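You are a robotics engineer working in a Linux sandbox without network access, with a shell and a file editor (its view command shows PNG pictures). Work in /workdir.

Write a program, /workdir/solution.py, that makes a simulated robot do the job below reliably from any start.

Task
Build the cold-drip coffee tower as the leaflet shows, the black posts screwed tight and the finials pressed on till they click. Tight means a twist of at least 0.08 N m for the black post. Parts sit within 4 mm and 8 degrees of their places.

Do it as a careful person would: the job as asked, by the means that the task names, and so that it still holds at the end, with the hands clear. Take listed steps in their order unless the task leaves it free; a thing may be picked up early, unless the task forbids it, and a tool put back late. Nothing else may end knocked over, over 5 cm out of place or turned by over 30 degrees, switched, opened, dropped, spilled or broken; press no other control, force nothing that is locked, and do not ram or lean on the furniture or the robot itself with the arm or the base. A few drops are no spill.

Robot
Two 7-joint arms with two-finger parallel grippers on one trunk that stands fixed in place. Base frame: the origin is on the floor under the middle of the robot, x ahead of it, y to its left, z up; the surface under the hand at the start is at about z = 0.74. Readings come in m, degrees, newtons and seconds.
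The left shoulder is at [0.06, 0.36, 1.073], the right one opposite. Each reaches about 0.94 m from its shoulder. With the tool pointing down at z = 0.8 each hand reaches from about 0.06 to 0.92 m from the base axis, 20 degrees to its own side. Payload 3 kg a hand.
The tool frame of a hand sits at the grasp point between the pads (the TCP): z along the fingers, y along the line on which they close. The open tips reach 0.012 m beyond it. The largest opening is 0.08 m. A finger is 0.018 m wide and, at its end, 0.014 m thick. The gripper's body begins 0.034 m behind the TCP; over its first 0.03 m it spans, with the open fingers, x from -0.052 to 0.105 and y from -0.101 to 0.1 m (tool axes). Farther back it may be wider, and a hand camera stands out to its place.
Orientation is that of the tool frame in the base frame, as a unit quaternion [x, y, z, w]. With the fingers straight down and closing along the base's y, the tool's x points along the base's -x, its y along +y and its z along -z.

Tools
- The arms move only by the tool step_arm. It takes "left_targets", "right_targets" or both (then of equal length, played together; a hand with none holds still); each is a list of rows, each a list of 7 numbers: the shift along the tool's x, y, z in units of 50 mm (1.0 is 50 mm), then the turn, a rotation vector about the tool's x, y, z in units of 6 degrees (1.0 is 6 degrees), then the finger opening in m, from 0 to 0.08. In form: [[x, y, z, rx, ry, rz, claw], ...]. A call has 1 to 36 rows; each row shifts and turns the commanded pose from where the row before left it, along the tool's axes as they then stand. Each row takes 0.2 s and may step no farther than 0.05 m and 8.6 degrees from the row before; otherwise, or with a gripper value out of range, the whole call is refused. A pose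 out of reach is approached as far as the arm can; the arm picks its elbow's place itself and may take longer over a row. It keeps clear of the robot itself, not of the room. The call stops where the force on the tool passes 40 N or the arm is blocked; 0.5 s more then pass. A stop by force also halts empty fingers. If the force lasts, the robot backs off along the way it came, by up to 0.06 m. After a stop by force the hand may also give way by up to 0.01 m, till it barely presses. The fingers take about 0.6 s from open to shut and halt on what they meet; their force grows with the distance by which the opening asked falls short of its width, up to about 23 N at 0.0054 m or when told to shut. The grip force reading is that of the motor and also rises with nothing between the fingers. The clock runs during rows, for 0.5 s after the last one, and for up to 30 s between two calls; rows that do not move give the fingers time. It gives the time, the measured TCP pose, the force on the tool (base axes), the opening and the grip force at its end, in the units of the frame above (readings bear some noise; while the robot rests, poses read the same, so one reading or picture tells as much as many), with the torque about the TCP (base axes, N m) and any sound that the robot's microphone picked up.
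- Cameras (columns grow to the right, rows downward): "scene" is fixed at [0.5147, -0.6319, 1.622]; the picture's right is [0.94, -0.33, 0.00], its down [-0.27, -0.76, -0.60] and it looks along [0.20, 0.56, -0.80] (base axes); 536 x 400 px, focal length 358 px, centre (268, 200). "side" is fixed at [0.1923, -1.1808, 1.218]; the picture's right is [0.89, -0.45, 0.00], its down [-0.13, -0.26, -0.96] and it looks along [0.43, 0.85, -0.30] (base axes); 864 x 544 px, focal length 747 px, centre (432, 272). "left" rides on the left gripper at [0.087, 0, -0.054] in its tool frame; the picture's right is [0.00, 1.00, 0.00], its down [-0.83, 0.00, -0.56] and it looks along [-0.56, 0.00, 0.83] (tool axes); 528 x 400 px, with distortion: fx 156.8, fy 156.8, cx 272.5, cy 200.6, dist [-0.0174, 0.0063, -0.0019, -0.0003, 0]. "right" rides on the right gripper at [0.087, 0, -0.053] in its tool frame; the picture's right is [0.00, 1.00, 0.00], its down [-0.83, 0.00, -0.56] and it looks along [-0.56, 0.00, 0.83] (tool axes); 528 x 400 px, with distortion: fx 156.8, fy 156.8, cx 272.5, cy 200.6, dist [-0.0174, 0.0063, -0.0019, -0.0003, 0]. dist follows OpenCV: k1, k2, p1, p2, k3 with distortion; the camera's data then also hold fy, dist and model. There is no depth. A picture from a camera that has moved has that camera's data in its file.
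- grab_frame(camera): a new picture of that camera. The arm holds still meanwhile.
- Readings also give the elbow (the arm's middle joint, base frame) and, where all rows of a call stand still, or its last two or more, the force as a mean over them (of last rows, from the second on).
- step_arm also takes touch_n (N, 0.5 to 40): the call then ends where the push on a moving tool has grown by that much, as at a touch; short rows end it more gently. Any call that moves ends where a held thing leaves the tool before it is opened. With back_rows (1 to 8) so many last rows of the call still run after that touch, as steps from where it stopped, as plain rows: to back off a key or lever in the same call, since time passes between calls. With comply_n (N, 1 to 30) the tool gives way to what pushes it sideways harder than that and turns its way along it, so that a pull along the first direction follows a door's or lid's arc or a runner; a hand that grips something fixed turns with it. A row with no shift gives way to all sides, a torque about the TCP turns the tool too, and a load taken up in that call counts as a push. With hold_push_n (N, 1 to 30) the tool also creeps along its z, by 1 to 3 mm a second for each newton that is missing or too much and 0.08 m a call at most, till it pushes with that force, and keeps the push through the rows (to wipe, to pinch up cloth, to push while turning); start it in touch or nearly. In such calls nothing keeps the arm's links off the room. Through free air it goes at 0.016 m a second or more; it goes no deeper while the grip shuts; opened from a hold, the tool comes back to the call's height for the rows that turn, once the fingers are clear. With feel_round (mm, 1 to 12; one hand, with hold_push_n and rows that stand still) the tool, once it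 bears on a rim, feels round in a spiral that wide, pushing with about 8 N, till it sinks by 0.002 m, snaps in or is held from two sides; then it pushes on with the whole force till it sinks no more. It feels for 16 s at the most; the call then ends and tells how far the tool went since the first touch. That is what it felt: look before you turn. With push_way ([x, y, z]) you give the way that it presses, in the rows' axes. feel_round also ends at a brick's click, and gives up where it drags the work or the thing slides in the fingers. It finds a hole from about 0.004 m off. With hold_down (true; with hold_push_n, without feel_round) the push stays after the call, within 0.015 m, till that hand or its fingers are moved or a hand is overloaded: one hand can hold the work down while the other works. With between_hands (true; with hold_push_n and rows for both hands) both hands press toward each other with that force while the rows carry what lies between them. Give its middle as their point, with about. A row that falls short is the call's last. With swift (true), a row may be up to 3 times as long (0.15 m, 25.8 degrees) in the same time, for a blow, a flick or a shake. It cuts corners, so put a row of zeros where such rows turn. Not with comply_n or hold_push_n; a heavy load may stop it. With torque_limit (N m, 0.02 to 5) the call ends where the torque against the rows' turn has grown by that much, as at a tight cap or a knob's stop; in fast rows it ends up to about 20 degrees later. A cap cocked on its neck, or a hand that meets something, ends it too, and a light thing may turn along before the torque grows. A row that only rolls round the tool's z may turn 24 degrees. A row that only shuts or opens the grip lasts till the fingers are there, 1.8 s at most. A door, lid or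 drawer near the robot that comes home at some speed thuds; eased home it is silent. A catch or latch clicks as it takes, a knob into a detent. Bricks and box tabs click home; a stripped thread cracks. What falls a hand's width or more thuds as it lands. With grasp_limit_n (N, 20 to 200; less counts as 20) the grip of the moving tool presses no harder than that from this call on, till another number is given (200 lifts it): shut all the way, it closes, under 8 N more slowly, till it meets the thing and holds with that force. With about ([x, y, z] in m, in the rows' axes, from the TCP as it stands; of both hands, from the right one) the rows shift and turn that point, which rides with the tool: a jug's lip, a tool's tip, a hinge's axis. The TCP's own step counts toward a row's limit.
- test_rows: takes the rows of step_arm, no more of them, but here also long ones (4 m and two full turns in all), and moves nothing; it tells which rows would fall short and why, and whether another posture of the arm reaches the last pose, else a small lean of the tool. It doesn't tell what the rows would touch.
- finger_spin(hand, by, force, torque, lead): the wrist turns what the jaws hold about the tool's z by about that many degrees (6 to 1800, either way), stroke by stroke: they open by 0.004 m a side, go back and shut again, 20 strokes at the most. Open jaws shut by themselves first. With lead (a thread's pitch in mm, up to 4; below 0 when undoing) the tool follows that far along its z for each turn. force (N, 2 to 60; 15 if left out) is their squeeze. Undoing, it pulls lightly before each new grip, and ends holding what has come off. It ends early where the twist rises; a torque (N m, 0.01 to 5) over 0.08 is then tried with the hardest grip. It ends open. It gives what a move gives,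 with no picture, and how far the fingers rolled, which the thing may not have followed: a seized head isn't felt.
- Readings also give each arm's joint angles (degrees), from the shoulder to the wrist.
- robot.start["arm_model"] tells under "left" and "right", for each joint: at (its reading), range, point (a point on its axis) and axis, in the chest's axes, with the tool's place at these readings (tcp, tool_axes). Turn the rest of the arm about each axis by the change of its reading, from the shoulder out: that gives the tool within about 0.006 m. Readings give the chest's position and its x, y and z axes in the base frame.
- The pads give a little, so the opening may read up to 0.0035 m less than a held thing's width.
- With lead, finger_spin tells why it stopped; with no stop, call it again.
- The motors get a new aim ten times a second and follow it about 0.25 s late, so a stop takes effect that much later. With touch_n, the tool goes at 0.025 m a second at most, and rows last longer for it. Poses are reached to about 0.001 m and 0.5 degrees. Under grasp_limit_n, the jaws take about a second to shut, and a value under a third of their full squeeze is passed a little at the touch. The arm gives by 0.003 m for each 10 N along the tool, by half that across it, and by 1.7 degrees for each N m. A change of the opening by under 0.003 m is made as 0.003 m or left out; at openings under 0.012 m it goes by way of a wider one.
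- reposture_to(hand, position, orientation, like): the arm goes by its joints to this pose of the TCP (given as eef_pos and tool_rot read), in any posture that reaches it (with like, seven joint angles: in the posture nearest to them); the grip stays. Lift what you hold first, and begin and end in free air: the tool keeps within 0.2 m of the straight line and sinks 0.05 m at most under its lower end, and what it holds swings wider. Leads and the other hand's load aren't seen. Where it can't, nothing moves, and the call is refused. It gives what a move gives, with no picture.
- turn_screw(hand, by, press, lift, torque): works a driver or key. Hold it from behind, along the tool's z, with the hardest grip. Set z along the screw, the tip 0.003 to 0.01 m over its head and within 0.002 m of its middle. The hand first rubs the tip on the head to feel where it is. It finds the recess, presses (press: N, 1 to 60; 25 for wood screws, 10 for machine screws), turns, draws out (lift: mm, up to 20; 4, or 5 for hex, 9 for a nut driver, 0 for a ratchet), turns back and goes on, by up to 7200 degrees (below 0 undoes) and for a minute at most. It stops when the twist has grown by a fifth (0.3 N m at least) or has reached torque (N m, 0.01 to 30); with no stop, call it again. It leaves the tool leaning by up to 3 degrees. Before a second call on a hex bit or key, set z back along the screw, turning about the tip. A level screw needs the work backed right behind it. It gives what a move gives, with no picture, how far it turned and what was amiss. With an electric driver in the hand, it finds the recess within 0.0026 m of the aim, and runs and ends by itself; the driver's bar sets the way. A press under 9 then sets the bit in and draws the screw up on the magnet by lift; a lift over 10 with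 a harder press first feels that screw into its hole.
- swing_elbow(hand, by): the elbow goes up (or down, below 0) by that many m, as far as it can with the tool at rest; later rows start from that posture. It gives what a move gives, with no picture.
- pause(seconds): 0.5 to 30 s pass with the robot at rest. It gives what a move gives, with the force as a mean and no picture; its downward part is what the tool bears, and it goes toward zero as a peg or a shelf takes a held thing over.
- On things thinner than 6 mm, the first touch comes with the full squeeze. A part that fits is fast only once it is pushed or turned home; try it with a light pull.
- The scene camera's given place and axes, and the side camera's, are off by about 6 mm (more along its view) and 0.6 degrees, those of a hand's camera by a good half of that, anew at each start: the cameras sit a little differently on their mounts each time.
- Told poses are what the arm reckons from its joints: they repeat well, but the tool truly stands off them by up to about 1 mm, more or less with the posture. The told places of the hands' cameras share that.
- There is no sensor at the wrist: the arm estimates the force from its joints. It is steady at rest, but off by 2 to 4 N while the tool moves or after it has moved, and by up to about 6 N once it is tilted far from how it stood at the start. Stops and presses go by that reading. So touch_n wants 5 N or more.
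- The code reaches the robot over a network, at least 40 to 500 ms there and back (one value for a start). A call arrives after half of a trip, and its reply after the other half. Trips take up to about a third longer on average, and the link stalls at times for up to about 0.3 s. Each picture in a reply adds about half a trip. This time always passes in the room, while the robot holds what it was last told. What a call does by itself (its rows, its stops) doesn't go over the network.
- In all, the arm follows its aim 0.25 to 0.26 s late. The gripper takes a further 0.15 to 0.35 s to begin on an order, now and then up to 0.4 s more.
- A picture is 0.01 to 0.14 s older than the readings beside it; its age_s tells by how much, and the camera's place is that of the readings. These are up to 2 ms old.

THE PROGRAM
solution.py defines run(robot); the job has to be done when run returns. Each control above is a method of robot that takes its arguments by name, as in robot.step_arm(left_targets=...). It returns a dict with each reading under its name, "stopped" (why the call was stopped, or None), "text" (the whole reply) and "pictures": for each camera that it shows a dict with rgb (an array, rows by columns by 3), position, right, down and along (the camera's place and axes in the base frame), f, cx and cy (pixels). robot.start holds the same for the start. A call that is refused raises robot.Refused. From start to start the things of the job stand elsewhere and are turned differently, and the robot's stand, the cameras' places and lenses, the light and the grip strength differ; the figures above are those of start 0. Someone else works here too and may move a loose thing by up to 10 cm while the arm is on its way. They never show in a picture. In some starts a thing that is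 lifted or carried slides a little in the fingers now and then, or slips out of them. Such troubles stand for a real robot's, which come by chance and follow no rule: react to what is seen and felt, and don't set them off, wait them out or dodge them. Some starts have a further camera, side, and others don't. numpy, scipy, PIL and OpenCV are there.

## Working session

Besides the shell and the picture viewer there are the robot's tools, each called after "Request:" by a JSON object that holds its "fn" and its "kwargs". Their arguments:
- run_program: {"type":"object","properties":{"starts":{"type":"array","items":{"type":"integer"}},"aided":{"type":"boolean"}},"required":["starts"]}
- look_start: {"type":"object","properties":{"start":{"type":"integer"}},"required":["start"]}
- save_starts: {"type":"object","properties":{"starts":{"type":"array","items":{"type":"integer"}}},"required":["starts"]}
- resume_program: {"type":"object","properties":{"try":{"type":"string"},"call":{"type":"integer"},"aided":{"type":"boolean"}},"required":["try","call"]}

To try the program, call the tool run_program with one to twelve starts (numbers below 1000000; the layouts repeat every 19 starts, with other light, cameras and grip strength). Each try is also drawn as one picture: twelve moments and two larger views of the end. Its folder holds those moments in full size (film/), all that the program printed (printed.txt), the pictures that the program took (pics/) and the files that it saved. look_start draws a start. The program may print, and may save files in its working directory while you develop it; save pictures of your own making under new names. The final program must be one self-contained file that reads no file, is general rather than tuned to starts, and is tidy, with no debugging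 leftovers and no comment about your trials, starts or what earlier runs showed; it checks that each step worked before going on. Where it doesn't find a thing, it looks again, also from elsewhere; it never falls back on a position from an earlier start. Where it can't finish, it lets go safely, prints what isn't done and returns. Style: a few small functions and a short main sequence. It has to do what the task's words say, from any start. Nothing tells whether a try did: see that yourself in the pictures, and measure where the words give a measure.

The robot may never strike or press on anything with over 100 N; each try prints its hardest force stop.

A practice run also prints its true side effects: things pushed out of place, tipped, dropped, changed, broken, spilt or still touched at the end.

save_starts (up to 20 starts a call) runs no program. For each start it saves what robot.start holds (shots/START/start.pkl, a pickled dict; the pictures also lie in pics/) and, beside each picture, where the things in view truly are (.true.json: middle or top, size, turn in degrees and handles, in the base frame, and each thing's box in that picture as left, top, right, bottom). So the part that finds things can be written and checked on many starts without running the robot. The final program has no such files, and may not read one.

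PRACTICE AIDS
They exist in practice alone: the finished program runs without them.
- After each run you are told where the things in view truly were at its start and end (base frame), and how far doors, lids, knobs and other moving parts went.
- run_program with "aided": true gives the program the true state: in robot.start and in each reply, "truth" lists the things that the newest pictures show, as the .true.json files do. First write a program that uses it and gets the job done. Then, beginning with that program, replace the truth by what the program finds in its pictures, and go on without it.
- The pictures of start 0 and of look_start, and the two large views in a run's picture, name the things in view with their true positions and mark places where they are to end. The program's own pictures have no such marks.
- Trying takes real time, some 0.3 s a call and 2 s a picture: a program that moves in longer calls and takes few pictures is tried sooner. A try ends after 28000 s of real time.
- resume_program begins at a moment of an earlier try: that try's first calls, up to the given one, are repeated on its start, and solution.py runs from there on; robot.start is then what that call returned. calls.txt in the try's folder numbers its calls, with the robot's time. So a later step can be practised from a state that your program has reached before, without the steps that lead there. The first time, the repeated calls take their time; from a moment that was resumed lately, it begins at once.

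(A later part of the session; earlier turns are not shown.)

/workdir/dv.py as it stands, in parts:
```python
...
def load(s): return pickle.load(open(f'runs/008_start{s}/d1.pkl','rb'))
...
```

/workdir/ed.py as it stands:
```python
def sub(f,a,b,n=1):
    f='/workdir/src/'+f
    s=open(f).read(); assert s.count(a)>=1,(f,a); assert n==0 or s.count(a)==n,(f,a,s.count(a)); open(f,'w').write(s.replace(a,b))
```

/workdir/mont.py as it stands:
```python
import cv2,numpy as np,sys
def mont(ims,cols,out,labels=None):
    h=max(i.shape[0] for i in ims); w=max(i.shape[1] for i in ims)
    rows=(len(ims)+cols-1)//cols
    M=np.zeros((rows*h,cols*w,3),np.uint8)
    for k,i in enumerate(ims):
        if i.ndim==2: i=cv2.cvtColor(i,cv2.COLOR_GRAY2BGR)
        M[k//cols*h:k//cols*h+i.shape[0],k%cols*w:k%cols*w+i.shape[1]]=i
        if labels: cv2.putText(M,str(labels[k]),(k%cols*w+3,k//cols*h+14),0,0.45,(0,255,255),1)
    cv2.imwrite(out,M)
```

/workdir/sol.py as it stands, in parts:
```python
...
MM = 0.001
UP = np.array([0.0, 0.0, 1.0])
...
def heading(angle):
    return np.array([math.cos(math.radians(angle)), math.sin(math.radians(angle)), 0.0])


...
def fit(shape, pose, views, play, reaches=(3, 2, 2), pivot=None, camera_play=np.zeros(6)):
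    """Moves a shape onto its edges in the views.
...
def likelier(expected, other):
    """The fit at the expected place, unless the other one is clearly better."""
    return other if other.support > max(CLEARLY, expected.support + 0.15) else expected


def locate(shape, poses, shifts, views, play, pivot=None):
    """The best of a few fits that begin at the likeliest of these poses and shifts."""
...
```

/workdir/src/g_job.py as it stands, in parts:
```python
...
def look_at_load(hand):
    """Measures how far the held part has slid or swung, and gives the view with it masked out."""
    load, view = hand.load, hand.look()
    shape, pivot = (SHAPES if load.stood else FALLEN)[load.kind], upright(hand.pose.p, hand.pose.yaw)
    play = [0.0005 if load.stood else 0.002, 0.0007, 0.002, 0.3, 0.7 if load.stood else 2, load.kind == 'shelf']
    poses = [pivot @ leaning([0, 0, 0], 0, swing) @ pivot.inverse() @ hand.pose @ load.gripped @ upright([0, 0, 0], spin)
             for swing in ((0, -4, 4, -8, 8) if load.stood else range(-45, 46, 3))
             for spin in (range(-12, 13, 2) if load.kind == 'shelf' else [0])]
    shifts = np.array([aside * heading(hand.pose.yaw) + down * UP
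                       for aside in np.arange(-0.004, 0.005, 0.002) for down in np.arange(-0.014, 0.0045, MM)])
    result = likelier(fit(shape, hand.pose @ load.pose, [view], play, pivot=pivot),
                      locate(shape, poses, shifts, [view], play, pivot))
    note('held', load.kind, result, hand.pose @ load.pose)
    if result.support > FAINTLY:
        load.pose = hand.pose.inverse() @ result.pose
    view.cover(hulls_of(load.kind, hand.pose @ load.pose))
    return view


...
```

```bash
cd /workdir && grep -n "def look_at_load" -A 18 src_v3/g_job.py; cat src/zdev.py; cat t45.py; cat fake.py | head -150
```

```text
255:def look_at_load(hand):
256-    """Measures how far the held part has slid or swung, and gives the view with it masked out."""
257-    load, view = hand.load, hand.look()
258-    shape, pivot = (SHAPES if load.stood else FALLEN)[load.kind], upright(hand.pose.p, hand.pose.yaw)
259-    play = [0.0005 if load.stood else 0.002, 0.0007, 0.002, 0.3, 0.7 if load.stood else 2, load.kind == 'shelf']
260-    poses = [pivot @ leaning([0, 0, 0], 0, swing) @ pivot.inverse() @ hand.pose @ load.gripped
261-             for swing in ((0,) if load.stood else range(-45, 46, 3))]
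262-    still = fit(shape, hand.pose @ load.pose, [view], play, pivot=pivot)
263-    slid = locate(shape, poses, np.outer(np.arange(-0.014, 0.0011, MM), UP), [view], play, pivot)
264-    result = likelier(still, slid)
265-    note('held', load.kind, result, hand.pose @ load.pose)
266-    if result.support > FAINTLY:
267-        load.pose = hand.pose.inverse() @ result.pose
268-    view.cover(hulls_of(load.kind, hand.pose @ load.pose))
269-    return view
270-
271-
272-def tool_for(hand, target):
273-    """The tool pose nearest to the present one that sets the held part down at the target."""


# ================================================================ development harness
import sys, pickle, time, traceback
np.set_printoptions(precision=1, suppress=True, linewidth=200)
NAME={'tower base':'base','three-armed shelf':'shelf','brass finial':'finial','ceramic filter':'filter','sprinkler plate':'sprinkler','flask lid':'lid','drip needle':'needle','small carafe':'carafe','grounds cup':'cup','water flask':'flask','black post':'black post','brass post':'brass post'}
REC={'pics':[],'fits':[],'truth':[],'states':{},'arms':[]}
class Proxy:
    def __init__(s,r): s.r=r; s.start=r.start; s.Refused=r.Refused; s.n=0; s.truth=r.start.get('truth',[]); s.clock=0
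    def __getattr__(s,name):
        def call(**kw):
            rep=getattr(s.r,name)(**kw); s.n+=1; s.clock=rep.get('clock',s.clock)
            if 'truth' in rep: s.truth=rep['truth'] if isinstance(rep['truth'],list) else rep['truth'].get('things',[])
            if name=='grab_frame':
                s.clock=s.clock
                REC['pics'].append(dict(rep['pictures'][kw['camera']],rgb=cv2.imencode('.png',np.asarray(rep['pictures'][kw['camera']]['rgb']))[1],call=s.n,side=kw['camera'],truth=s.truth)); rep['pictures'][kw['camera']]['no']=len(REC['pics'])-1
            else:
                REC['arms'].append((s.n,s.clock,name,*[np.r_[rep[a+'_eef_pos'],rep[a+'_tool_rot'],rep[a+'_elbow'],rep[a+'_joint angles'],rep[a+'_force'],rep[a+'_ft_torque'],rep[a+'_opening'],rep[a+'_grip_force']] for a in('left','right')]))
                extra={k:v for k,v in rep.items() if not k.startswith(('left','right','chest')) and k not in('text','clock','pictures','truth','stopped','taken','stops so far') and not k.startswith('stopped in')}
                why=rep['stopped']
                if why and 'as much as was asked' in why: why='T'
                if why or extra: print('   #%d %.0fs'%(s.n,s.clock),name,(why or '')[:150],extra)
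            return rep
        return call
def tpose(t):
    p=np.array([*t['centre'][:2],t['foot_top_z'][0]]); k=NAME[t['name']]
    if k=='shelf': p-=0.016*heading(t['yaw']+90)
    return upright(p,t['yaw']+90)
def vs_truth(kind,pose):
    c=[t for t in PX.truth if NAME.get(t['name'])==kind]
    if not c: return ''
    t=min(c,key=lambda t:np.linalg.norm(t['centre']-middle(kind,pose))); q=tpose(t)
    if t['tilt']>5 or pose.lean>5:
        e=middle(kind,pose)-t['centre']
        return 'miderr %s lean %.0f true %s'%(e*1e3,pose.lean,t['tilt']) if np.linalg.norm(e)<.06 else 'lean %.0f'%pose.lean
    if np.linalg.norm(q.p-pose.p)>0.04: return ''
    return 'err %s tilt %s'%((pose.p-q.p)*1e3,t['tilt'])+(' yaw %.1f'%wrap(pose.yaw-q.yaw,120) if kind in('base','shelf') else '')
_view=View.__init__
def _vinit(s,picture,camera,tool,opening):
    _view(s,picture,camera,tool,opening); REC['pics'][picture['no']].update(tool=(tool.p,tool.R),open=opening,camera=(camera.p,camera.R))
View.__init__=_vinit
def note(tag,kind,*a):
    h='#%d %.0fs %s %s'%(PX.n,PX.clock,tag,kind)
    if a and isinstance(a[0],Fit):
        d=a[1].inverse()@a[0].pose; REC['fits'].append((len(REC['pics'])-1,tag,kind,(a[1].p,a[1].R),(a[0].pose.p,a[0].pose.R),a[0].support))
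        print(h,'pic',len(REC['pics'])-1,'sup %.2f'%a[0].support,'moved',(a[0].pose.p-a[1].p)*1e3,turn_of(d.R),vs_truth(kind,a[2] if len(a)>2 else a[0].pose))
    elif a and isinstance(a[0],Hand):
        hd=a[0]; print(h,'f',hd.force,'open %.1f'%(hd.opening*1e3),'height %.1f'%(a[1]*1e3))
    elif a and isinstance(a[0],Plan):
        p=a[0]; print('=====',h,'cost %.2f'%p.cost,p.hand and p.hand.side,*(('take',p.take.p*1e3,'yaw %.0f pitch %.0f'%(p.take.yaw,180-p.take.lean),'put',p.put.p*1e3,'yaw %.0f pitch %.0f'%(p.put.yaw,180-p.put.lean)) if p.take and p.put else ()))
    elif a and isinstance(a[0],Bench):
        b=a[0]; REC['states']['survey']=dict(edges=b.edges,parts=[(p.kind,p.pose.p,p.pose.R) for p in [b.base]+b.parts]); print(h,np.array(b.edges)*1e3,[(hd.mount.p*1e3,turn_of(hd.mount.R),hd.offset*1e3) for hd in (b.left,b.right)])
        for p in [b.base]+b.parts: print('     ',p.kind,p.pose.p*1e3,'%.0f'%p.pose.yaw,vs_truth(p.kind,p.pose))
    else: print(h,*a)
_run=run
def run(robot):
    global PX
    out=sys.stdout; sys.stdout=open('log.txt','w',buffering=1); PX=Proxy(robot); t0=time.time()
    try: _run(PX)
    except Exception: traceback.print_exc(file=sys.stdout); print('FAILED',traceback.format_exc().split('\n')[-2][:150],file=out)
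    finally:
        print('wall %.0f sim %.0f calls %d'%(time.time()-t0,PX.clock,PX.n))
        import resource; print('peak MB',resource.getrusage(0).ru_maxrss//1024)
        pickle.dump(REC,open('rec.pkl','wb')); sys.stdout=out
_install=install
def install(bench,number):
    REC['states'][number,PX.n]=dict(edges=bench.edges,walls=bench.walls,holders=bench.holders,built=len(bench.built),parts=[(p.kind,p.pose.p,p.pose.R) for p in [bench.base]+bench.parts])
    try: return _install(bench,number)
    except Stuck:
        REC['states']['stuck']=dict(edges=bench.edges,walls=bench.walls,holders=bench.holders,built=len(bench.built),parts=[(p.kind,p.pose.p,p.pose.R) for p in [bench.base]+bench.parts]); raise
from dv import *
from scipy.optimize import minimize
R=Rec('016_start157'); n=[f[0] for f in R.fits if f[1]=='calib']; print(n)
mounts={}
def cal(R):
    # survey views with calibrated cameras
    later={s:[c for c in R.pics[n[-1]+1:] if c['side']==s][0] for s in('left','right')}
    vs=[]
    for k in range(n[-1]+1):
        c=R.pic(k); l=later[c['side']]; M=Pose(*l['tool']).inverse()@Pose(*l['camera']); vs.append(View(c,Pose(*c['tool'])@M,Pose(*c['tool']),c['open']))
    return vs
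vs=cal(R)
def rect(v,x,y,yaw,lean,step=.001):
    P=upright([x,y,TABLE],yaw); u=np.arange(.25,-.25,-step); w=np.arange(.33,-.03,-step); W,U=np.meshgrid(w,u,indexing='ij')
    pts=P.apply(np.dstack([W*math.sin(math.radians(lean)),U,W*math.cos(math.radians(lean))])); uv=v.project(pts)
    ok=v.sees(uv)&((pts-v.camera.p)@v.camera.R[:,2]>.03)
    return sample(v.rgb,uv)*ok[...,None],ok
use=[2,3,4,5,13,14]
def cost(p):
    r=[rect(vs[k],*p,step=.003) for k in use]; c=0
    g=[(cv2.GaussianBlur(a.mean(2),(0,0),S)-cv2.GaussianBlur(a.mean(2),(0,0),4*S),cv2.erode(o.astype(np.uint8),np.ones((9,9)))>0) for a,o in r]
    for i in range(len(g)):
        for j in range(i):
            m=(g[i][1]&g[j][1]); m[:12]=0; m[-12:]=0; m[:,:15]=0; m[:,-15:]=0
            if m.sum()>500: c-=np.corrcoef(g[i][0][m],g[j][0][m])[0,1]*m.sum()/1e4
    return c
p=[.85,-.085,0,28]
for S in (3,1.2):
    r=minimize(lambda q:cost([q[0]/100,p[1],q[1],q[2]]),[p[0]*100,p[2],p[3]],method='Nelder-Mead',options=dict(initial_simplex=np.array([p[0]*100,p[2],p[3]])+np.vstack([np.zeros(3),np.diag([1.,3,3])]),xatol=.03,fatol=.01)); p=[r.x[0]/100,p[1],r.x[1],r.x[2]]; print(p,r.fun)
ims=[]
for k in use:
    im=(np.clip(rect(vs[k],*p)[0][...,::-1],0,1.3)**.8*190).astype(np.uint8).copy()
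    for t in range(0,500,50): cv2.line(im,(t,0),(t,8),(0,0,255),1)
    for t in range(30,360,50): cv2.line(im,(0,t),(8,t),(0,0,255),1)
    ims.append(im)
sheet(ims,'a',3)
# kinematic dry run of the planner on known layouts, no pictures
import sol, sys, pickle, time
from dv import *
from truth import truth
np.set_printoptions(precision=0,suppress=True)
class Fake:
    Refused=KeyboardInterrupt
    def __init__(s,start):
        s.start=dict(start); s.rep=dict(start,stopped=None); s.t=0; s.high={}
    def step_arm(s,touch_n=None,**kw):
        (k,rows),=kw.items(); side=k.split('_')[0]; assert 1<=len(rows)<=36
        P=Pose(s.rep[side+'_eef_pos'],Rotation.from_quat(s.rep[side+'_tool_rot']).as_matrix())
        for r in rows:
            assert np.linalg.norm(r[:3])<=1 and np.linalg.norm(r[3:6])*6<=8.6,r
            P=P@Pose(np.array(r[:3])*.05,turn(np.array(r[3:6])*6)); s.check(side,P,r[6])
        s.t+=.2*len(rows)+.8
        op=rows[-1][6] or (GRIPS[s.cur.kind].width if s.cur else 0)
        s.rep=dict(s.rep,heard='snap',**{side+'_eef_pos':P.p,side+'_tool_rot':Rotation.from_matrix(P.R).as_quat(),side+'_opening':op})
        return s.rep
    def finger_spin(s,**kw): return dict(s.rep,stopped='torque')
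    def check(s,side,P,op):
        h=getattr(s.b,side); c=clearance(h,P,s.b.room([s.cur])._replace(back=9,left=9)); lc=9
        if h.load and s.flying:
            pts=np.vstack(hulls_of(h.load.kind,P@h.load.pose))[::3]; cols=s.b.room().columns; cols=cols[cols[:,3]>s.floor+.003]
            lc=np.maximum(beside(pts,cols),pts[:,2:]-cols[:,3]).min()
        if h.spare_reach(P)<0.002 or not -200<h.twist(P)<110 or c<0.003 or lc<0.004: k=s.cur.kind if s.cur else ''; s.bad[k]=np.minimum(s.bad.get(k,99),[h.spare_reach(P)*1e3,155-abs(h.twist(P)+45),c*1e3,lc*1e3])
_take=sol.take
def take(bench,part,plan):
    F.cur=part; F.takes=getattr(F,'takes',0)+1
    if F.takes==getattr(F,'someone',-1) and part.kind not in RACKED and standing(part.pose):
        for t in range(300):
            q=part.pose.shifted(rng.uniform(.05,.1)*heading(rng.uniform(0,360))); c=np.array(columns_of(part.kind,q))
            if (beside(c,B.room([part]).columns)-c[:,2:3]).min()>.012 and (c[:,0]-c[:,2]).min()>B.edges[0]+.01 and (c[:,0]+c[:,2]).max()<B.edges[0]+.46 and gap(q.p,B.hand_for(part.kind).shoulder)<.88:
                part.pose=q; LOG.append('[%s moved]'%part.kind); bench.lose(part,'x')
    _take(bench,part,plan)
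_travel=sol.travel
def travel(bench,hand,goal):
    if hand.load: F.flying=True; F.floor=underside(hand.load.kind,hand.pose@hand.load.pose)
    t=time.process_time(); _travel(bench,hand,goal); F.flying=False; F.cpu=max(F.cpu,time.process_time()-t)
def lower(h,tool,e): h.go(tool); return 0
def note(tag,kind,*a):
    if a and isinstance(a[0],Plan):
        p=a[0]
        if tag!='plan' or 2.2<p.cost<1e9: LOG.append('%s %s %.1f%s'%(tag,kind,p.cost,(' p%.0f'%(180-p.put.lean) if p.put else '')+(' %s%.0fmm'%(p.hand.side[0],gap(p.put.p,p.take.p)*1e3) if tag!='plan' and p.put else '')))
class V:
    def cover(s,h): pass
sol.take=take; sol.travel=travel; sol.lower=lower; sol.note=note; Hand.look=lambda s:V()
sol.fit=lambda sh,p,*a,**k:Fit(p,1,None); sol.Map=lambda *a:0; sol.search=lambda *a:[B.base.pose]; sol.locate=lambda sh,ps,*a:Fit(ps[len(ps)//2],1,None)
def find_part(bench,kind,near):
    p=F.cur; p.move_before=None; p.moved=False; sol.look_round(bench,near,.96,3); k=p.kind
    p.pose=upright(at_height(p.pose.p,TABLE)) if standing(p.pose) else resting(k,at_height(middle(k,p.pose),TABLE),p.pose.yaw,LYING[k]); bench.parts.append(p)
sol.find_part=find_part
FRONT={0:.48,1:.49,2:.49,3:.39,4:.44,5:.38,6:.48,10:.49,11:.49,13:.38}
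import os
sol.print=lambda *a:0
def layout(i,rng):
    T=truth(i); parts=[Part(NAME[t['name']],tpose(t) if NAME[t['name']] in THREEFOLD else Pose(tpose(t).p)) for t in T]
    bl=sorted([p for p in parts if p.kind=='black post'],key=lambda p:p.pose.p[0]); parts.append(Part('black post',Pose(2*bl[1].pose.p-bl[0].pose.p)))
    front=FRONT.get(i,min(p.pose.p[0] for p in parts)-.04)
    while sum(p.kind=='finial' for p in parts)<3:
        q=np.array([front+rng.uniform(.05,.38),rng.uniform(-.55,-.05),.74])
        if all(gap(q,p.pose.p)>CORES[p.kind]+.05+.04*(p.kind=='shelf') for p in parts): parts.append(Part('finial',Pose(q)))
    return parts,front
def surveyed(l):
    import glob,os
    if os.path.exists(f'states/{l}.pkl'):
        st=pickle.load(open(f'states/{l}.pkl','rb')); return [Part(k,Pose(p,R)) for k,p,R in st['parts']],st['edges'][0]
RAD={'base':.084,'shelf':.077,'carafe':.038,'flask':.036,'cup':.029,'sprinkler':.029,'lid':.028,'filter':.02,'finial':.01,'needle':.027}
def random_layout(rng):
  while True:
    front=rng.uniform(.38,.49); b=np.array([front+rng.uniform(.2,.32),rng.uniform(-.2,.055),.74])
    parts=[Part('base',upright(b,rng.uniform(0,360)))]; c=b+[rng.uniform(-.12,.08),rng.uniform(.35,.44),.012]; R=upright(c,rng.uniform(-30,10))
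    parts+=[Part(k,Pose(R.apply([x,y,0]))) for k,y in(('brass post',-.026),('black post',.026)) for x in(-.06,0,.06)]
    for k,n in COUNTS.items():
        if k in('base','brass post','black post'): continue
        for _ in range(n):
            for t in range(200):
                y=rng.uniform(0,.3) if k=='shelf' else rng.uniform(-.29,-.15) if k=='needle' else rng.uniform(-.5,.15)
                q=np.array([b[0]+rng.uniform(-.16,.08) if k=='needle' else front+rng.uniform(.045,.42),b[1]+y,.74])
                if all(gap(q,p.pose.p)>RAD.get(p.kind,.025)+RAD[k]+.022+.02*(p.kind=='base') for p in parts) and gap(q,(.06,.36 if k=='shelf' else -.36))<(.83 if k=='shelf' else .89):
                    parts.append(Part(k,upright(q+UP*.012*(k=='needle'),rng.uniform(0,360)*(k=='shelf')))); break
    if len(parts)==19: return parts,front
def topple(B,rng,kind):
    p=B.of_kind(kind)[0]
    for t in range(500):
        q=resting(kind,at_height(p.pose.p,TABLE)+np.r_[rng.normal(0,.07,2),0],rng.uniform(0,360),180 if kind=='cup' and rng.random()<.5 else LYING[kind]); c=np.array(columns_of(kind,q))
        if (beside(c,B.room([p]).columns)-c[:,2:3]).min()>.002 and c[:,0].min()>B.edges[0]+.01 and c[:,0].max()<B.edges[0]+.44 and c[:,1].max()<B.walls[1]-.03: p.pose=q; LOG.append('[%s falls %.0f]'%(kind,q.lean)); return
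if __name__=='__main__':
  FALL=os.environ.get('FALL')
  for i in map(int,sys.argv[1:]):
    rng=np.random.default_rng(i); LOG=[]; t0=time.time()
    parts,front=layout(i%19,rng) if i<1000 else random_layout(rng)
    if i<1000 and (st:=surveyed(i%19)): parts,front=st
    F=Fake(pickle.load(open(f'shots/{i%19}/start.pkl','rb'))); B=F.b=Bench(F); F.cur=None; F.bad={}; F.flying=False; F.cpu=0
    B.base=[p for p in parts if p.kind=='base'][0]; B.parts=[p for p in parts if p is not B.base]; B.edges=(front,min(p.pose.p[1] for p in parts)-.1,.6)
    B.holders=holder_columns(B.things()); B.walls=front+.45,max(p.pose.p[1] for p in parts)+.11
    F.someone=rng.integers(1,22) if i>=19 else -1
    fall=rng.choice([n for n,(k,_) in enumerate(STEPS) if k in LYING]) if FALL else -1
    try:
        for n in range(len(STEPS)):
            if n==fall: topple(B,rng,STEPS[n][0])
            sol.persist(B,sol.install,n)
            if FALL and n==fall and STEPS[n][0]!=STEPS[min(n+1,17)][0]: break
            if FALL and n<fall: LOG.clear()
        sol.withdraw(B)
    except Exception as e:
        import traceback; LOG.append('EXC %r %s'%(e,traceback.format_exc().split('\n')[-4:-2] if not isinstance(e,Stuck) else ''))
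    print(i,'%.0fs cpu%.0f/%.1f'%(F.t,time.time()-t0,F.cpu),'; '.join(LOG),F.bad or '',flush=True)
```

```bash
cd /workdir && cat dv.py sm.py t30.py t26.py; ls runs/016_start157
```

```text
from sol import *
from mont import mont
import pickle,time
np.set_printoptions(precision=2,suppress=True,linewidth=170)
STARTS=(19,20,21,22,23,24,25,29,30,32)
NAME={'tower base':'base','three-armed shelf':'shelf','brass finial':'finial','ceramic filter':'filter','sprinkler plate':'sprinkler','flask lid':'lid','drip needle':'needle','small carafe':'carafe','grounds cup':'cup','water flask':'flask','black post':'black post','brass post':'brass post'}
def load(s): return pickle.load(open(f'runs/008_start{s}/d1.pkl','rb'))
def tpose(t):
    p=np.array([*t['centre'][:2],t['foot_top_z'][0]]); k=NAME[t['name']]
    if k=='shelf': p-=0.016*heading(t['yaw']+90)
    return upright(p,t['yaw']+90)
def view(c,fix=None):
    return View(c,told_camera(c)@(fix or Pose([0,0,0])),Pose(*c['tool']),c['open'])
def overlay(v,items,half=None,z=5,gain=1.0,cam=None,size=400):
    cam=cam or v.camera
    uvs=[]
    for shape,pose in items:
        o=shape.outline(pose.inverse().apply(cam.p)); uvs.append(v.project(pose.apply(o.points),cam))
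    uv=np.vstack(uvs); c=(uv.min(0)+uv.max(0))/2; half=half or np.ptp(uv,axis=0).max()/2+8
    z=size/2/half
    M=np.array([[z,0,size/2-z*c[0]],[0,z,size/2-z*c[1]]])
    im=cv2.warpAffine(np.clip(np.clip(v.rgb[...,::-1],0,9)**0.8*200*gain,0,255).astype(np.uint8),M,(size,size),flags=cv2.INTER_CUBIC)
    for (u,w),s in zip(uv,v.sees(uv)): cv2.circle(im,(int(round((u*z+M[0,2])*8)),int(round((w*z+M[1,2])*8))),8,(0,255,0) if s else (0,0,255),-1,cv2.LINE_AA,3)
    return im
CAMPLAY=np.array([3*MM,3*MM,4*MM,.5,.5,.5])
def calib(p,T,side):
    vs=[view(c) for k,c in p.items() if k[:2]=='c'+side]
    t=[t for t in T if t['name']=='tower base'][0] if side=='R' else sorted([t for t in T if t['name']=='three-armed shelf'],key=lambda t:t['centre'][0])[0]
    f=fit(SHAPES[NAME[t['name']]],tpose(t),vs,[5*MM,5*MM,.3*MM,0,0,3],(8,6,4,3,2,2,2),CAMPLAY)
    return f,tpose(t),vs,SHAPES[NAME[t['name']]]
class Rec:
    def __init__(s,run):
        import glob
        s.R=pickle.load(open(glob.glob(f'runs/{run}*/rec.pkl')[-1],'rb')); s.pics=s.R['pics']
        s.fits=[(f[0],f[1],f[2],Pose(*f[3]),Pose(*f[4]),f[5]) for f in s.R['fits'] if len(f)==6]
    def pic(s,n): return dict(s.pics[n],rgb=cv2.imdecode(s.pics[n]['rgb'],1))
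    def view(s,n,mount=None):
        c=s.pic(n); return View(c,told_camera(c)@mount if mount else Pose(*c['camera']) if 'camera' in c else told_camera(c)@Pose(*c['mount']),Pose(*c['tool']),c['open'])
    def show(s,n,tag=None,which=4,**kw):
        f=[f for f in s.fits if f[0]==n and tag in(None,f[1])][0]
        im=overlay(s.view(n),[(shape_of(f[2],f[which]),f[which])],**kw)
        cv2.putText(im,'%d %s %.2f'%(n,f[1],f[5]),(4,16),0,.55,(255,255,0),2); return im
def sheet(ims,name,cols=5):
    ims=list(ims); ims+=[ims[0]*0]*(-len(ims)%cols)
    cv2.imwrite(f'pics/{name}.png',np.vstack([np.hstack(ims[i:i+cols]) for i in range(0,len(ims),cols)]))
import sys,re,glob,numpy as np
def nums(s): return np.array([float(x) for x in re.findall(r'-?\d+\.?\d*(?:e[-+]?\d+)?',s)])
for d in sorted(glob.glob(f'runs/{sys.argv[1]}*')):
    L=open(d+'/log.txt').read().split('\n'); out=[]; n=0
    for l in L:
        m=re.search(r'err \[(.*?)\]',l); e=nums(m.group(1)) if m else None
        if l.startswith('      ') and '[' in l:
            n+=1
            if e is not None and np.hypot(*e[:2])>3: out.append('SURVEY %s %s'%(l.split('[')[0].strip(),e[:2]))
        m=re.match(r'#(\d+) \d+s (take|held|tower|check|found) (.*?) pic (\d+) sup (\S+) moved \[(.*?)\] \[(.*?)\]',l)
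        if m:
            mv=nums(m.group(6)); rot=nums(m.group(7))
            if float(m.group(5))<0.55 or (e is not None and np.linalg.norm(e)>2.9) or (m.group(2)=='held' and (np.linalg.norm(mv)>3 or np.abs(rot).max()>2)):
                out.append('%s %s p%s s%s mv%s%s e%s'%(m.group(2),m.group(3),m.group(4),m.group(5),mv,rot if np.abs(rot).max()>1.5 else '',e))
        m=re.match(r'#(\d+) \d+s down (.*?) f .* height (\S+)',l)
        if m and abs(float(m.group(3))-{'black post':4,'finial':1}.get(m.group(2),0))>1.9: out.append('down %s %s'%(m.group(2),m.group(3)))
        if l and not l.startswith((' ','#','=','wall','Trace','During')): out.append('!! '+l[:90])
    print(d[5:],n,'|',' | '.join(out).replace('  ',' ').replace('[ ','['))
from dv import *
import sys
# show fits: args run:pic[:tag[:which]] ...
ims=[]; C={}
for a in sys.argv[1:]:
    r,n,*t=a.split(':'); R=C.setdefault(r,Rec(r.replace('_','_start'))); im=R.show(int(n),t[0] if t else None,int(t[1]) if len(t)>1 else 4,size=320); cv2.putText(im,r,(4,310),0,.5,(255,255,0),1); ims.append(im)
sheet(ims,'a',min(5,len(ims)))
from dv import *
import sys
R=Rec(sys.argv[1]); a,b=int(sys.argv[2]),int(sys.argv[3]); side=3 if len(sys.argv)>4 and sys.argv[4]=='l' else 4
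for r in R.R['arms']:
    if a<=r[0]<=b:
        x=r[side]; print(r[0],'%.1f'%r[1],r[2],x[:3]*1e3,'F',x[17:20],'T',x[20:23],'op %.1f'%(x[23]*1e3))
calls.txt
film
film.png
log.txt
pics
printed.txt
rec.pkl
solution.py
```

```bash
cd /workdir && cp -r src src_v4 && python - <<'E'
from ed import sub
sub('g_job.py','''             for swing in ((0, -4, 4, -8, 8) if load.stood else range(-45, 46, 3))
             for spin in (range(-12, 13, 2) if load.kind == 'shelf' else [0])]
    shifts = np.array([aside * heading(hand.pose.yaw) + down * UP
                       for aside in np.arange(-0.004, 0.005, 0.002) for down in np.arange(-0.014, 0.0045, MM)])
    result = likelier(fit(shape, hand.pose @ load.pose, [view], play, pivot=pivot),
                      locate(shape, poses, shifts, [view], play, pivot))
''','''             for swing in ([0] if load.stood else range(-45, 46, 3))
             for spin in (range(-12, 13, 2) if load.kind == 'shelf' else [0])]
    result = likelier(fit(shape, hand.pose @ load.pose, [view], play, pivot=pivot),
                      locate(shape, poses, np.outer(np.arange(-0.014, 0.0011, MM), UP), [view], play, pivot))
''')
E
for s in 157 162 158 159 160; do echo == $s; grep -v '^   #' runs/016_start$s/log.txt | grep -n -B4 -A3 'Trying again' | cut -c1-200 | head -60; done
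```

```text
== 157
80-#183 637s tower base pic 45 sup 0.69 moved [-0.7 -0.2  0. ] [ 0.  0. -0.] err [-0.4 -0.6 -0. ] tilt 0 yaw -0.1
81-#183 637s check sprinkler pic 45 sup 0.78 moved [ 0.5  0.4 -1. ] [0. 0. 0.] err [ 0.1 -0.3 -1. ] tilt 0
82-===== #183 637s plan brass post cost 0.19 left take [636.6 231.9 832. ] yaw 30 pitch 0 put [720.5 -45.4 954. ] yaw -27 pitch 0
83-#186 645s take brass post pic 46 sup 0.47 moved [ 9.  -6.2  0. ] [0. 0. 0.] err [10.6 -6.2  0. ] tilt 0
84:Trying again: the brass post has not come between the fingers.
85-#198 662s guess brass post pic 49 sup 0.62 moved [0. 0. 0.] [0. 0. 0.] err [-0.6  0.3  0.2] tilt 0
86-#202 672s found brass post pic 51 sup 0.79 moved [ 0.9 -0.5  0.5] [-0.3 -0.6 -0. ] err [ 0.2 -0.2  0.7] tilt 0
87-===== #202 672s plan brass post cost 0.20 left take [635.2 231.8 832. ] yaw 10 pitch 0 put [720.5 -45.4 954. ] yaw -27 pitch 0
--
137-#305 849s tower base pic 72 sup 0.71 moved [-0.1  0.1  0. ] [ 0.   0.  -0.1] err [-0.1 -0.7 -0. ] tilt 0 yaw 0.2
138-#305 849s check finial pic 72 sup 0.65 moved [0.5 0.8 0. ] [0. 0. 0.] err [ 0.5 -0.3 -1. ] tilt 0
139-#309 858s pressed snap f [ 2.5 -1.1  4.4] open 0.0 height -0.7
140-===== #310 858s plan finial cost 1.51 right take [ 858.5 -345.1  756. ] yaw 140 pitch 7 put [ 628.  -105.8  987. ] yaw 23 pitch 7
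141:Trying again: the right arm does not get to [ 0.9 -0.3  0.8].
142-===== #311 863s plan finial cost 1.53 right take [ 858.5 -345.1  756. ] yaw 120 pitch 7 put [ 628.  -105.8  987. ] yaw 23 pitch 7
143-#313 865s take finial pic 73 sup 0.89 moved [0.9 0.8 0. ] [0. 0. 0.] 
144-#319 877s held finial pic 74 sup 0.91 moved [ 3.8  1.4 -3.2] [ 0. -0. -0.] 
== 162
84-#200 686s tower base pic 47 sup 0.67 moved [-0.5 -0.7  0. ] [ 0.   0.  -0.1] err [-0.3 -0.2 -0. ] tilt 0 yaw -0.1
85-#200 686s check sprinkler pic 47 sup 0.76 moved [ 0.7  0.7 -1. ] [0. 0. 0.] err [ 0.3  0.6 -1. ] tilt 0
86-===== #200 686s plan brass post cost 0.20 left take [669.8 312.2 832. ] yaw 30 pitch 0 put [760.2  20.4 954. ] yaw -23 pitch 0
87-#203 694s take brass post pic 48 sup 0.40 moved [ -3.1 -15.4   0. ] [0. 0. 0.] err [ -2.3 -15.1   0. ] tilt 0
88:Trying again: the brass post has not come between the fingers.
89-#215 712s guess brass post pic 51 sup 0.70 moved [0. 0. 0.] [0. 0. 0.] err [ 0.7  0.2 -0.1] tilt 0
90-#219 722s found brass post pic 53 sup 0.74 moved [-0.7 -0.2  0.1] [-0.1  0.3 -0. ] err [ 0.   0.  -0.1] tilt 0
91-===== #219 722s plan brass post cost 0.23 left take [669. 312. 832.] yaw 10 pitch 0 put [760.2  20.4 954. ] yaw -23 pitch 0
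--
119-===== #275 826s plan finial cost 0.91 right take [ 534.9 -320.6  756. ] yaw 0 pitch 7 put [761.   20.3 987. ] yaw 147 pitch 7
120-#278 835s take finial pic 66 sup 0.82 moved [0.9 0.4 0. ] [0. 0. 0.] 
121-#284 848s held finial pic 67 sup 0.89 moved [-1.7  0.9 -3.5] [0. 8. 0.] lean 8
122-#284 848s tower base pic 67 sup 0.75 moved [-1.   0.2  0. ] [0.  0.  0.4] err [-0.5  0.3 -0. ] tilt 0 yaw -0.1
123:Trying again: the right arm does not get to [0.8 0.  1. ].
124-#299 876s guess finial pic 70 sup 0.97 moved [0. 0. 0.] [0. 0. 0.] 
125-#303 885s found finial pic 72 sup 0.91 moved [ 0.1 -0.   1.4] [-0.4  0.2 -0. ] 
126-===== #303 885s plan finial cost 0.94 right take [ 534.6 -319.7  756. ] yaw -0 pitch 7 put [760.  21. 987.] yaw 167 pitch 7
127-#308 898s take finial pic 73 sup 0.86 moved [0.4 0.  0. ] [0. 0. 0.] 
128-#314 912s held finial pic 74 sup 0.81 moved [-1.7  0.4 -2.3] [-0.  8. -0.] lean 8
129-#314 912s tower base pic 74 sup 0.73 moved [-0.2  0.1  0. ] [ 0.   0.  -0.1] err [-0.7  0.3 -0. ] tilt 0 yaw -0.2
130:Trying again: the right arm does not get to [0.8 0.  1. ].
131-#329 940s guess finial pic 77 sup 0.97 moved [0. 0. 0.] [0. 0. 0.] 
132-#333 950s found finial pic 79 sup 0.90 moved [-0.1 -0.1  1. ] [-0.4  0.3  0. ] 
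133-===== #333 950s plan finial cost 0.99 right take [ 534.1 -320.   756. ] yaw -0 pitch 7 put [759.9  20.9 987. ] yaw -173 pitch 7
134-#337 961s take finial pic 80 sup 0.79 moved [0.7 0.4 0. ] [ 0.  0. -0.] 
135:Trying again: the finial has slipped in the fingers.
136-#351 984s guess finial pic 83 sup 0.89 moved [0. 0. 0.] [0. 0. 0.] lean 92
137-#355 994s found finial pic 85 sup 0.83 moved [-1.   0.3 -0.2] [ 5.3 -1.5  0.2] lean 91
138-===== #355 994s plan finial cost 1.00 right take [ 681.3 -430.5  756. ] yaw -30 pitch 7 put [759.9  20.9 987. ] yaw -173 pitch 7
--
144-#370 1025s check finial pic 88 sup 0.81 moved [-0.6 -0.   0.1] [0. 0. 0.] err [-1.1  0.2 -0.9] tilt 0
145-#376 1045s pressed snap f [-1.1 -0.5  1.8] open 0.0 height 0.5
146-===== #377 1046s plan finial cost 0.01 right take [ 742.4 -191.2  756. ] yaw 40 pitch 0 put [658.7  64.1 987. ] yaw 37 pitch 0
147-#380 1053s take finial pic 89 sup 0.92 moved [0.5 0.3 0. ] [0. 0. 0.] 
148:Trying again: the finial has slipped in the fingers.
149-#395 1077s guess finial pic 92 sup 0.78 moved [0. 0. 0.] [0. 0. 0.] lean 91
150-#399 1087s found finial pic 94 sup 0.72 moved [ 0.1  1.1 -0.1] [ 6.5 -0.8  0. ] lean 90
151-===== #399 1087s plan finial cost inf None
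== 158
82-#187 673s down filter f [1.7 0.8 2.2] open 11.6 height -0.3
83-#193 682s felt filter f [3.  0.3 0.8] open 0.0 height 0.1
84-===== #194 683s plan sprinkler cost 0.00 right take [ 562.9 -265.6  759. ] yaw -0 pitch 0 put [683.9 -24.  933. ] yaw 31 pitch 0
85-#196 686s take sprinkler pic 47 sup 0.64 moved [-0.5 -0.1  0. ] [0. 0. 0.] err [-0.7  0.2  0. ] tilt 0
86:Trying again: the sprinkler has not come between the fingers.
87-#209 707s guess sprinkler pic 50 sup 0.57 moved [0. 0. 0.] [0. 0. 0.] miderr [0.8 0.1 9.7] lean 176 true 0
88-#213 720s found sprinkler pic 52 sup 0.66 moved [ -1.1  -0.3 -24.9] [  -0.  -178.8    7. ] err [-0.4  0.4 -0.7] tilt 0
89-===== #213 720s plan sprinkler cost 0.00 right take [ 535.6 -181.6  759. ] yaw 20 pitch 0 put [683.9 -24.  933. ] yaw 31 pitch 0
== 159
1-#23 42s calib base pic 10 sup 0.85 moved [ 1.4  0.1 -0. ] [0.  0.  1.5] err [ 0.4 -0.2 -0. ] tilt 0 yaw -0.6
2-#43 81s calib shelf pic 19 sup 0.36 moved [10.   9.2  0. ] [0.  0.  0.1] err [1.2 4.9 0. ] tilt 0 yaw -0.6
3:Trying again: the left camera does not show the shelf clearly.
4-#68 134s calib base pic 30 sup 0.87 moved [-0.8  0.2  0. ] [0. 0. 0.] err [ 0.4 -0.1  0. ] tilt 0 yaw -0.5
5-#87 174s calib shelf pic 39 sup 0.36 moved [10.2  9.2  0. ] [ 0.   0.  -0.1] err [0.6 4.7 0. ] tilt 0 yaw -0.7
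6:Trying again: the left camera does not show the shelf clearly.
7-#113 228s calib base pic 50 sup 0.85 moved [-1.1 -0.   0. ] [0.  0.  0.4] err [ 0.4 -0.3  0. ] tilt 0 yaw -0.3
8-#133 267s calib shelf pic 59 sup 0.34 moved [9.2 9.2 0. ] [ 0.  0. -0.] err [-0.2  4.7  0. ] tilt 0 yaw -0.6
9:Trying again: the left camera does not show the shelf clearly.
10-#159 321s calib base pic 70 sup 0.86 moved [-0.8  0.4  0. ] [ 0.   0.  -0.2] err [ 0.3 -0.1  0. ] tilt 0 yaw -0.7
11-#179 360s calib shelf pic 79 sup 0.35 moved [10.   8.7  0. ] [ 0.   0.  -0.2] err [0.7 4.5 0. ] tilt 0 yaw -0.8
12:Trying again: the left camera does not show the shelf clearly.
13-#204 410s calib base pic 90 sup 0.87 moved [-0.9  0.3 -0. ] [ 0.   0.  -0.2] err [ 0.3 -0.1 -0. ] tilt 0 yaw -0.5
14-#224 450s calib shelf pic 99 sup 0.83 moved [ 8.9  3.8 -0. ] [0.  0.  0.1] err [-0.5 -0.4 -0. ] tilt 0 yaw -0.5
15-#224 450s survey  [ 394. -664.  534.] [(array([2.2, 4.5, 5.1]), array([-0.4,  0.3,  0.1]), array([0.8, 0.1, 0. ])), (array([-1.9,  1.2, -6.9]), array([-0.3,  0.3,  0.4]), array([-0.9,  1.1,  0. ]))
== 160
63-#140 581s tower base pic 37 sup 0.61 moved [-0.1 -0.5  0. ] [ 0.   0.  -0.2] err [-0.5  0.6 -0. ] tilt 0 yaw -0.2
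64-#140 581s check cup pic 37 sup 0.95 moved [ 0.7  0.9 -1. ] [ 0.  0. -0.] err [ 0.2  0.5 -1. ] tilt 0
65-===== #140 581s plan filter cost 0.00 right take [ 675.3 -432.3  791. ] yaw 0 pitch 0 put [679.5 -47.4 914. ] yaw 24 pitch 0
66-#142 585s take filter pic 38 sup 0.52 moved [-0.2 -0.   0. ] [0. 0. 0.] err [0.  0.7 0. ] tilt 0
67:Trying again: the filter has slipped in the fingers.
68-#156 609s guess filter pic 41 sup 0.64 moved [0. 0. 0.] [0. 0. 0.] err [ 0.3  1.1 -0.7] tilt 0
69-#160 632s found filter pic 43 sup 0.66 moved [-0.1 -0.1  0.6] [-0.2 -0.5 -0. ] err [ 0.2  1.  -0.1] tilt 0
70-===== #160 632s plan filter cost 0.00 right take [ 730.2 -376.   791. ] yaw 0 pitch 0 put [679.5 -47.4 914. ] yaw 24 pitch 0
--
126-#290 888s pressed snap f [-0.9  0.   2.3] open 0.0 height 0.1
127-===== #291 889s plan finial cost 17.75 right take [ 613.6 -458.3  756. ] yaw 20 pitch 21 put [ 651.8 -104.5  987. ] yaw 14 pitch 21
128-===== #291 889s aside finial cost 3.50 right take [ 613.6 -458.3  756.5] yaw 20 pitch 35 put [ 613.6 -418.3  756.5] yaw 20 pitch 35
129-#293 896s take finial pic 67 sup 0.88 moved [ 0.3 -0.4  0. ] [0. 0. 0.] 
130:Trying again: the finial has slipped in the fingers.
131-#306 919s guess finial pic 70 sup 0.54 moved [0. 0. 0.] [0. 0. 0.] 
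132-#310 929s found finial pic 72 sup 0.52 moved [11.3  1.9  7.2] [ 116.5   19.9 -116.1] lean 91
133-===== #310 929s plan finial cost inf None
--
174-#389 1068s tower base pic 88 sup 0.72 moved [-0.  -0.3  0. ] [0.  0.  0.1] err [ 0.1  1.  -0. ] tilt 0 yaw 0.2
175-#389 1068s check finial pic 88 sup 0.44 moved [-6.5 -4.9 -0.3] [ 0.  0. -0.] 
176-#393 1076s tower base pic 90 sup 0.68 moved [-1.1 -0.   0. ] [ 0.   0.  -0.1] err [-1.   0.9 -0. ] tilt 0 yaw 0.1
177-#393 1076s check finial pic 90 sup 0.20 moved [-0.6 -1.6  0.1] [0. 0. 0.] 
178:Trying again: the finial is not in its place.
179-#399 1085s guess finial pic 93 sup 0.85 moved [0. 0. 0.] [0. 0. 0.] 
180-#403 1100s found finial pic 95 sup 0.59 moved [ 2.3 -0.4 -2.2] [ 1.1  0.8 -0. ] 
181-===== #403 1100s plan finial cost 0.43 right take [ 710.1 -249.2  756. ] yaw -10 pitch 0 put [ 651.  -104.6  987. ] yaw 24 pitch 0
--
192-#426 1139s tower base pic 100 sup 0.69 moved [-0.3 -0.   0. ] [ 0.   0.  -0.1] err [-0.  1. -0.] tilt 0 yaw 0.1
193-#426 1139s check finial pic 100 sup 0.52 moved [-6.3  5.5  0.1] [ 0.  0. -0.] 
194-#430 1147s tower base pic 102 sup 0.71 moved [-0.8 -0.1  0. ] [ 0.  0. -0.] err [-0.9  0.9 -0. ] tilt 0 yaw 0.1
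195-#430 1147s check finial pic 102 sup 0.42 moved [-4.8 -2.1  3.1] [0. 0. 0.] 
196:Trying again: the finial is not in its place.
197-#436 1156s guess finial pic 105 sup 0.67 moved [0. 0. 0.] [0. 0. 0.] lean 91
198-#440 1169s found finial pic 107 sup 0.50 moved [-0.3  0.4 -0.7] [-8.  -0.7 -0.1] lean 90
199-===== #440 1169s plan finial cost inf None
--
208-#464 1222s held finial pic 112 sup 0.75 moved [-0.1  0.   0. ] [-0.  0. -0.] lean 24
209-#466 1227s down finial f [-0.6  0.7  1.3] open 18.8 height -0.1
210-===== #468 1229s plan finial cost 0.00 right take [ 541.3 -187.2  756. ] yaw 20 pitch 0 put [ 651.2 -104.6  987. ] yaw 24 pitch 0
211-#472 1241s take finial pic 113 sup 0.76 moved [-1.7  2.8  0. ] [ 0.  0. -0.] 
212:Trying again: the finial has slipped in the fingers.
213-#488 1266s guess finial pic 116 sup 0.56 moved [0. 0. 0.] [0. 0. 0.] 
214-#492 1281s found finial pic 118 sup 0.60 moved [ 3.7 -1.5 -0.2] [ 0.9 -0.6 -0. ] 
215-===== #492 1281s plan finial cost 0.00 right take [ 541.4 -149.4  756. ] yaw 20 pitch 0 put [ 651.2 -104.6  987. ] yaw 24 pitch 0
--
226-#514 1315s tower base pic 123 sup 0.71 moved [ 0.1 -0.2  0. ] [0.  0.  0.1] err [ 0.   0.4 -0. ] tilt 0 yaw 0.2
227-#514 1315s check finial pic 123 sup 0.38 moved [ 0.3 -1.3 -0.1] [ 0.  0. -0.] 
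228-#518 1323s tower base pic 125 sup 0.71 moved [-0.7  0.6  0. ] [ 0.   0.  -0.2] err [-0.7  0.9 -0. ] tilt 0 yaw 0.1
229-#518 1323s check finial pic 125 sup 0.29 moved [-2.6  0.1  0.1] [0. 0. 0.] 
230:Trying again: the finial is not in its place.
231-#524 1332s guess finial pic 128 sup 0.68 moved [0. 0. 0.] [0. 0. 0.] 
232-#528 1345s found finial pic 130 sup 0.88 moved [ 0.5 -0.3 -0.3] [ 0.1 -0.6  0. ] 
233-===== #528 1345s plan finial cost 11.39 right take [ 587.3 -126.7  756. ] yaw 10 pitch 0 put [ 651.3 -104.6  987. ] yaw 24 pitch 0
```

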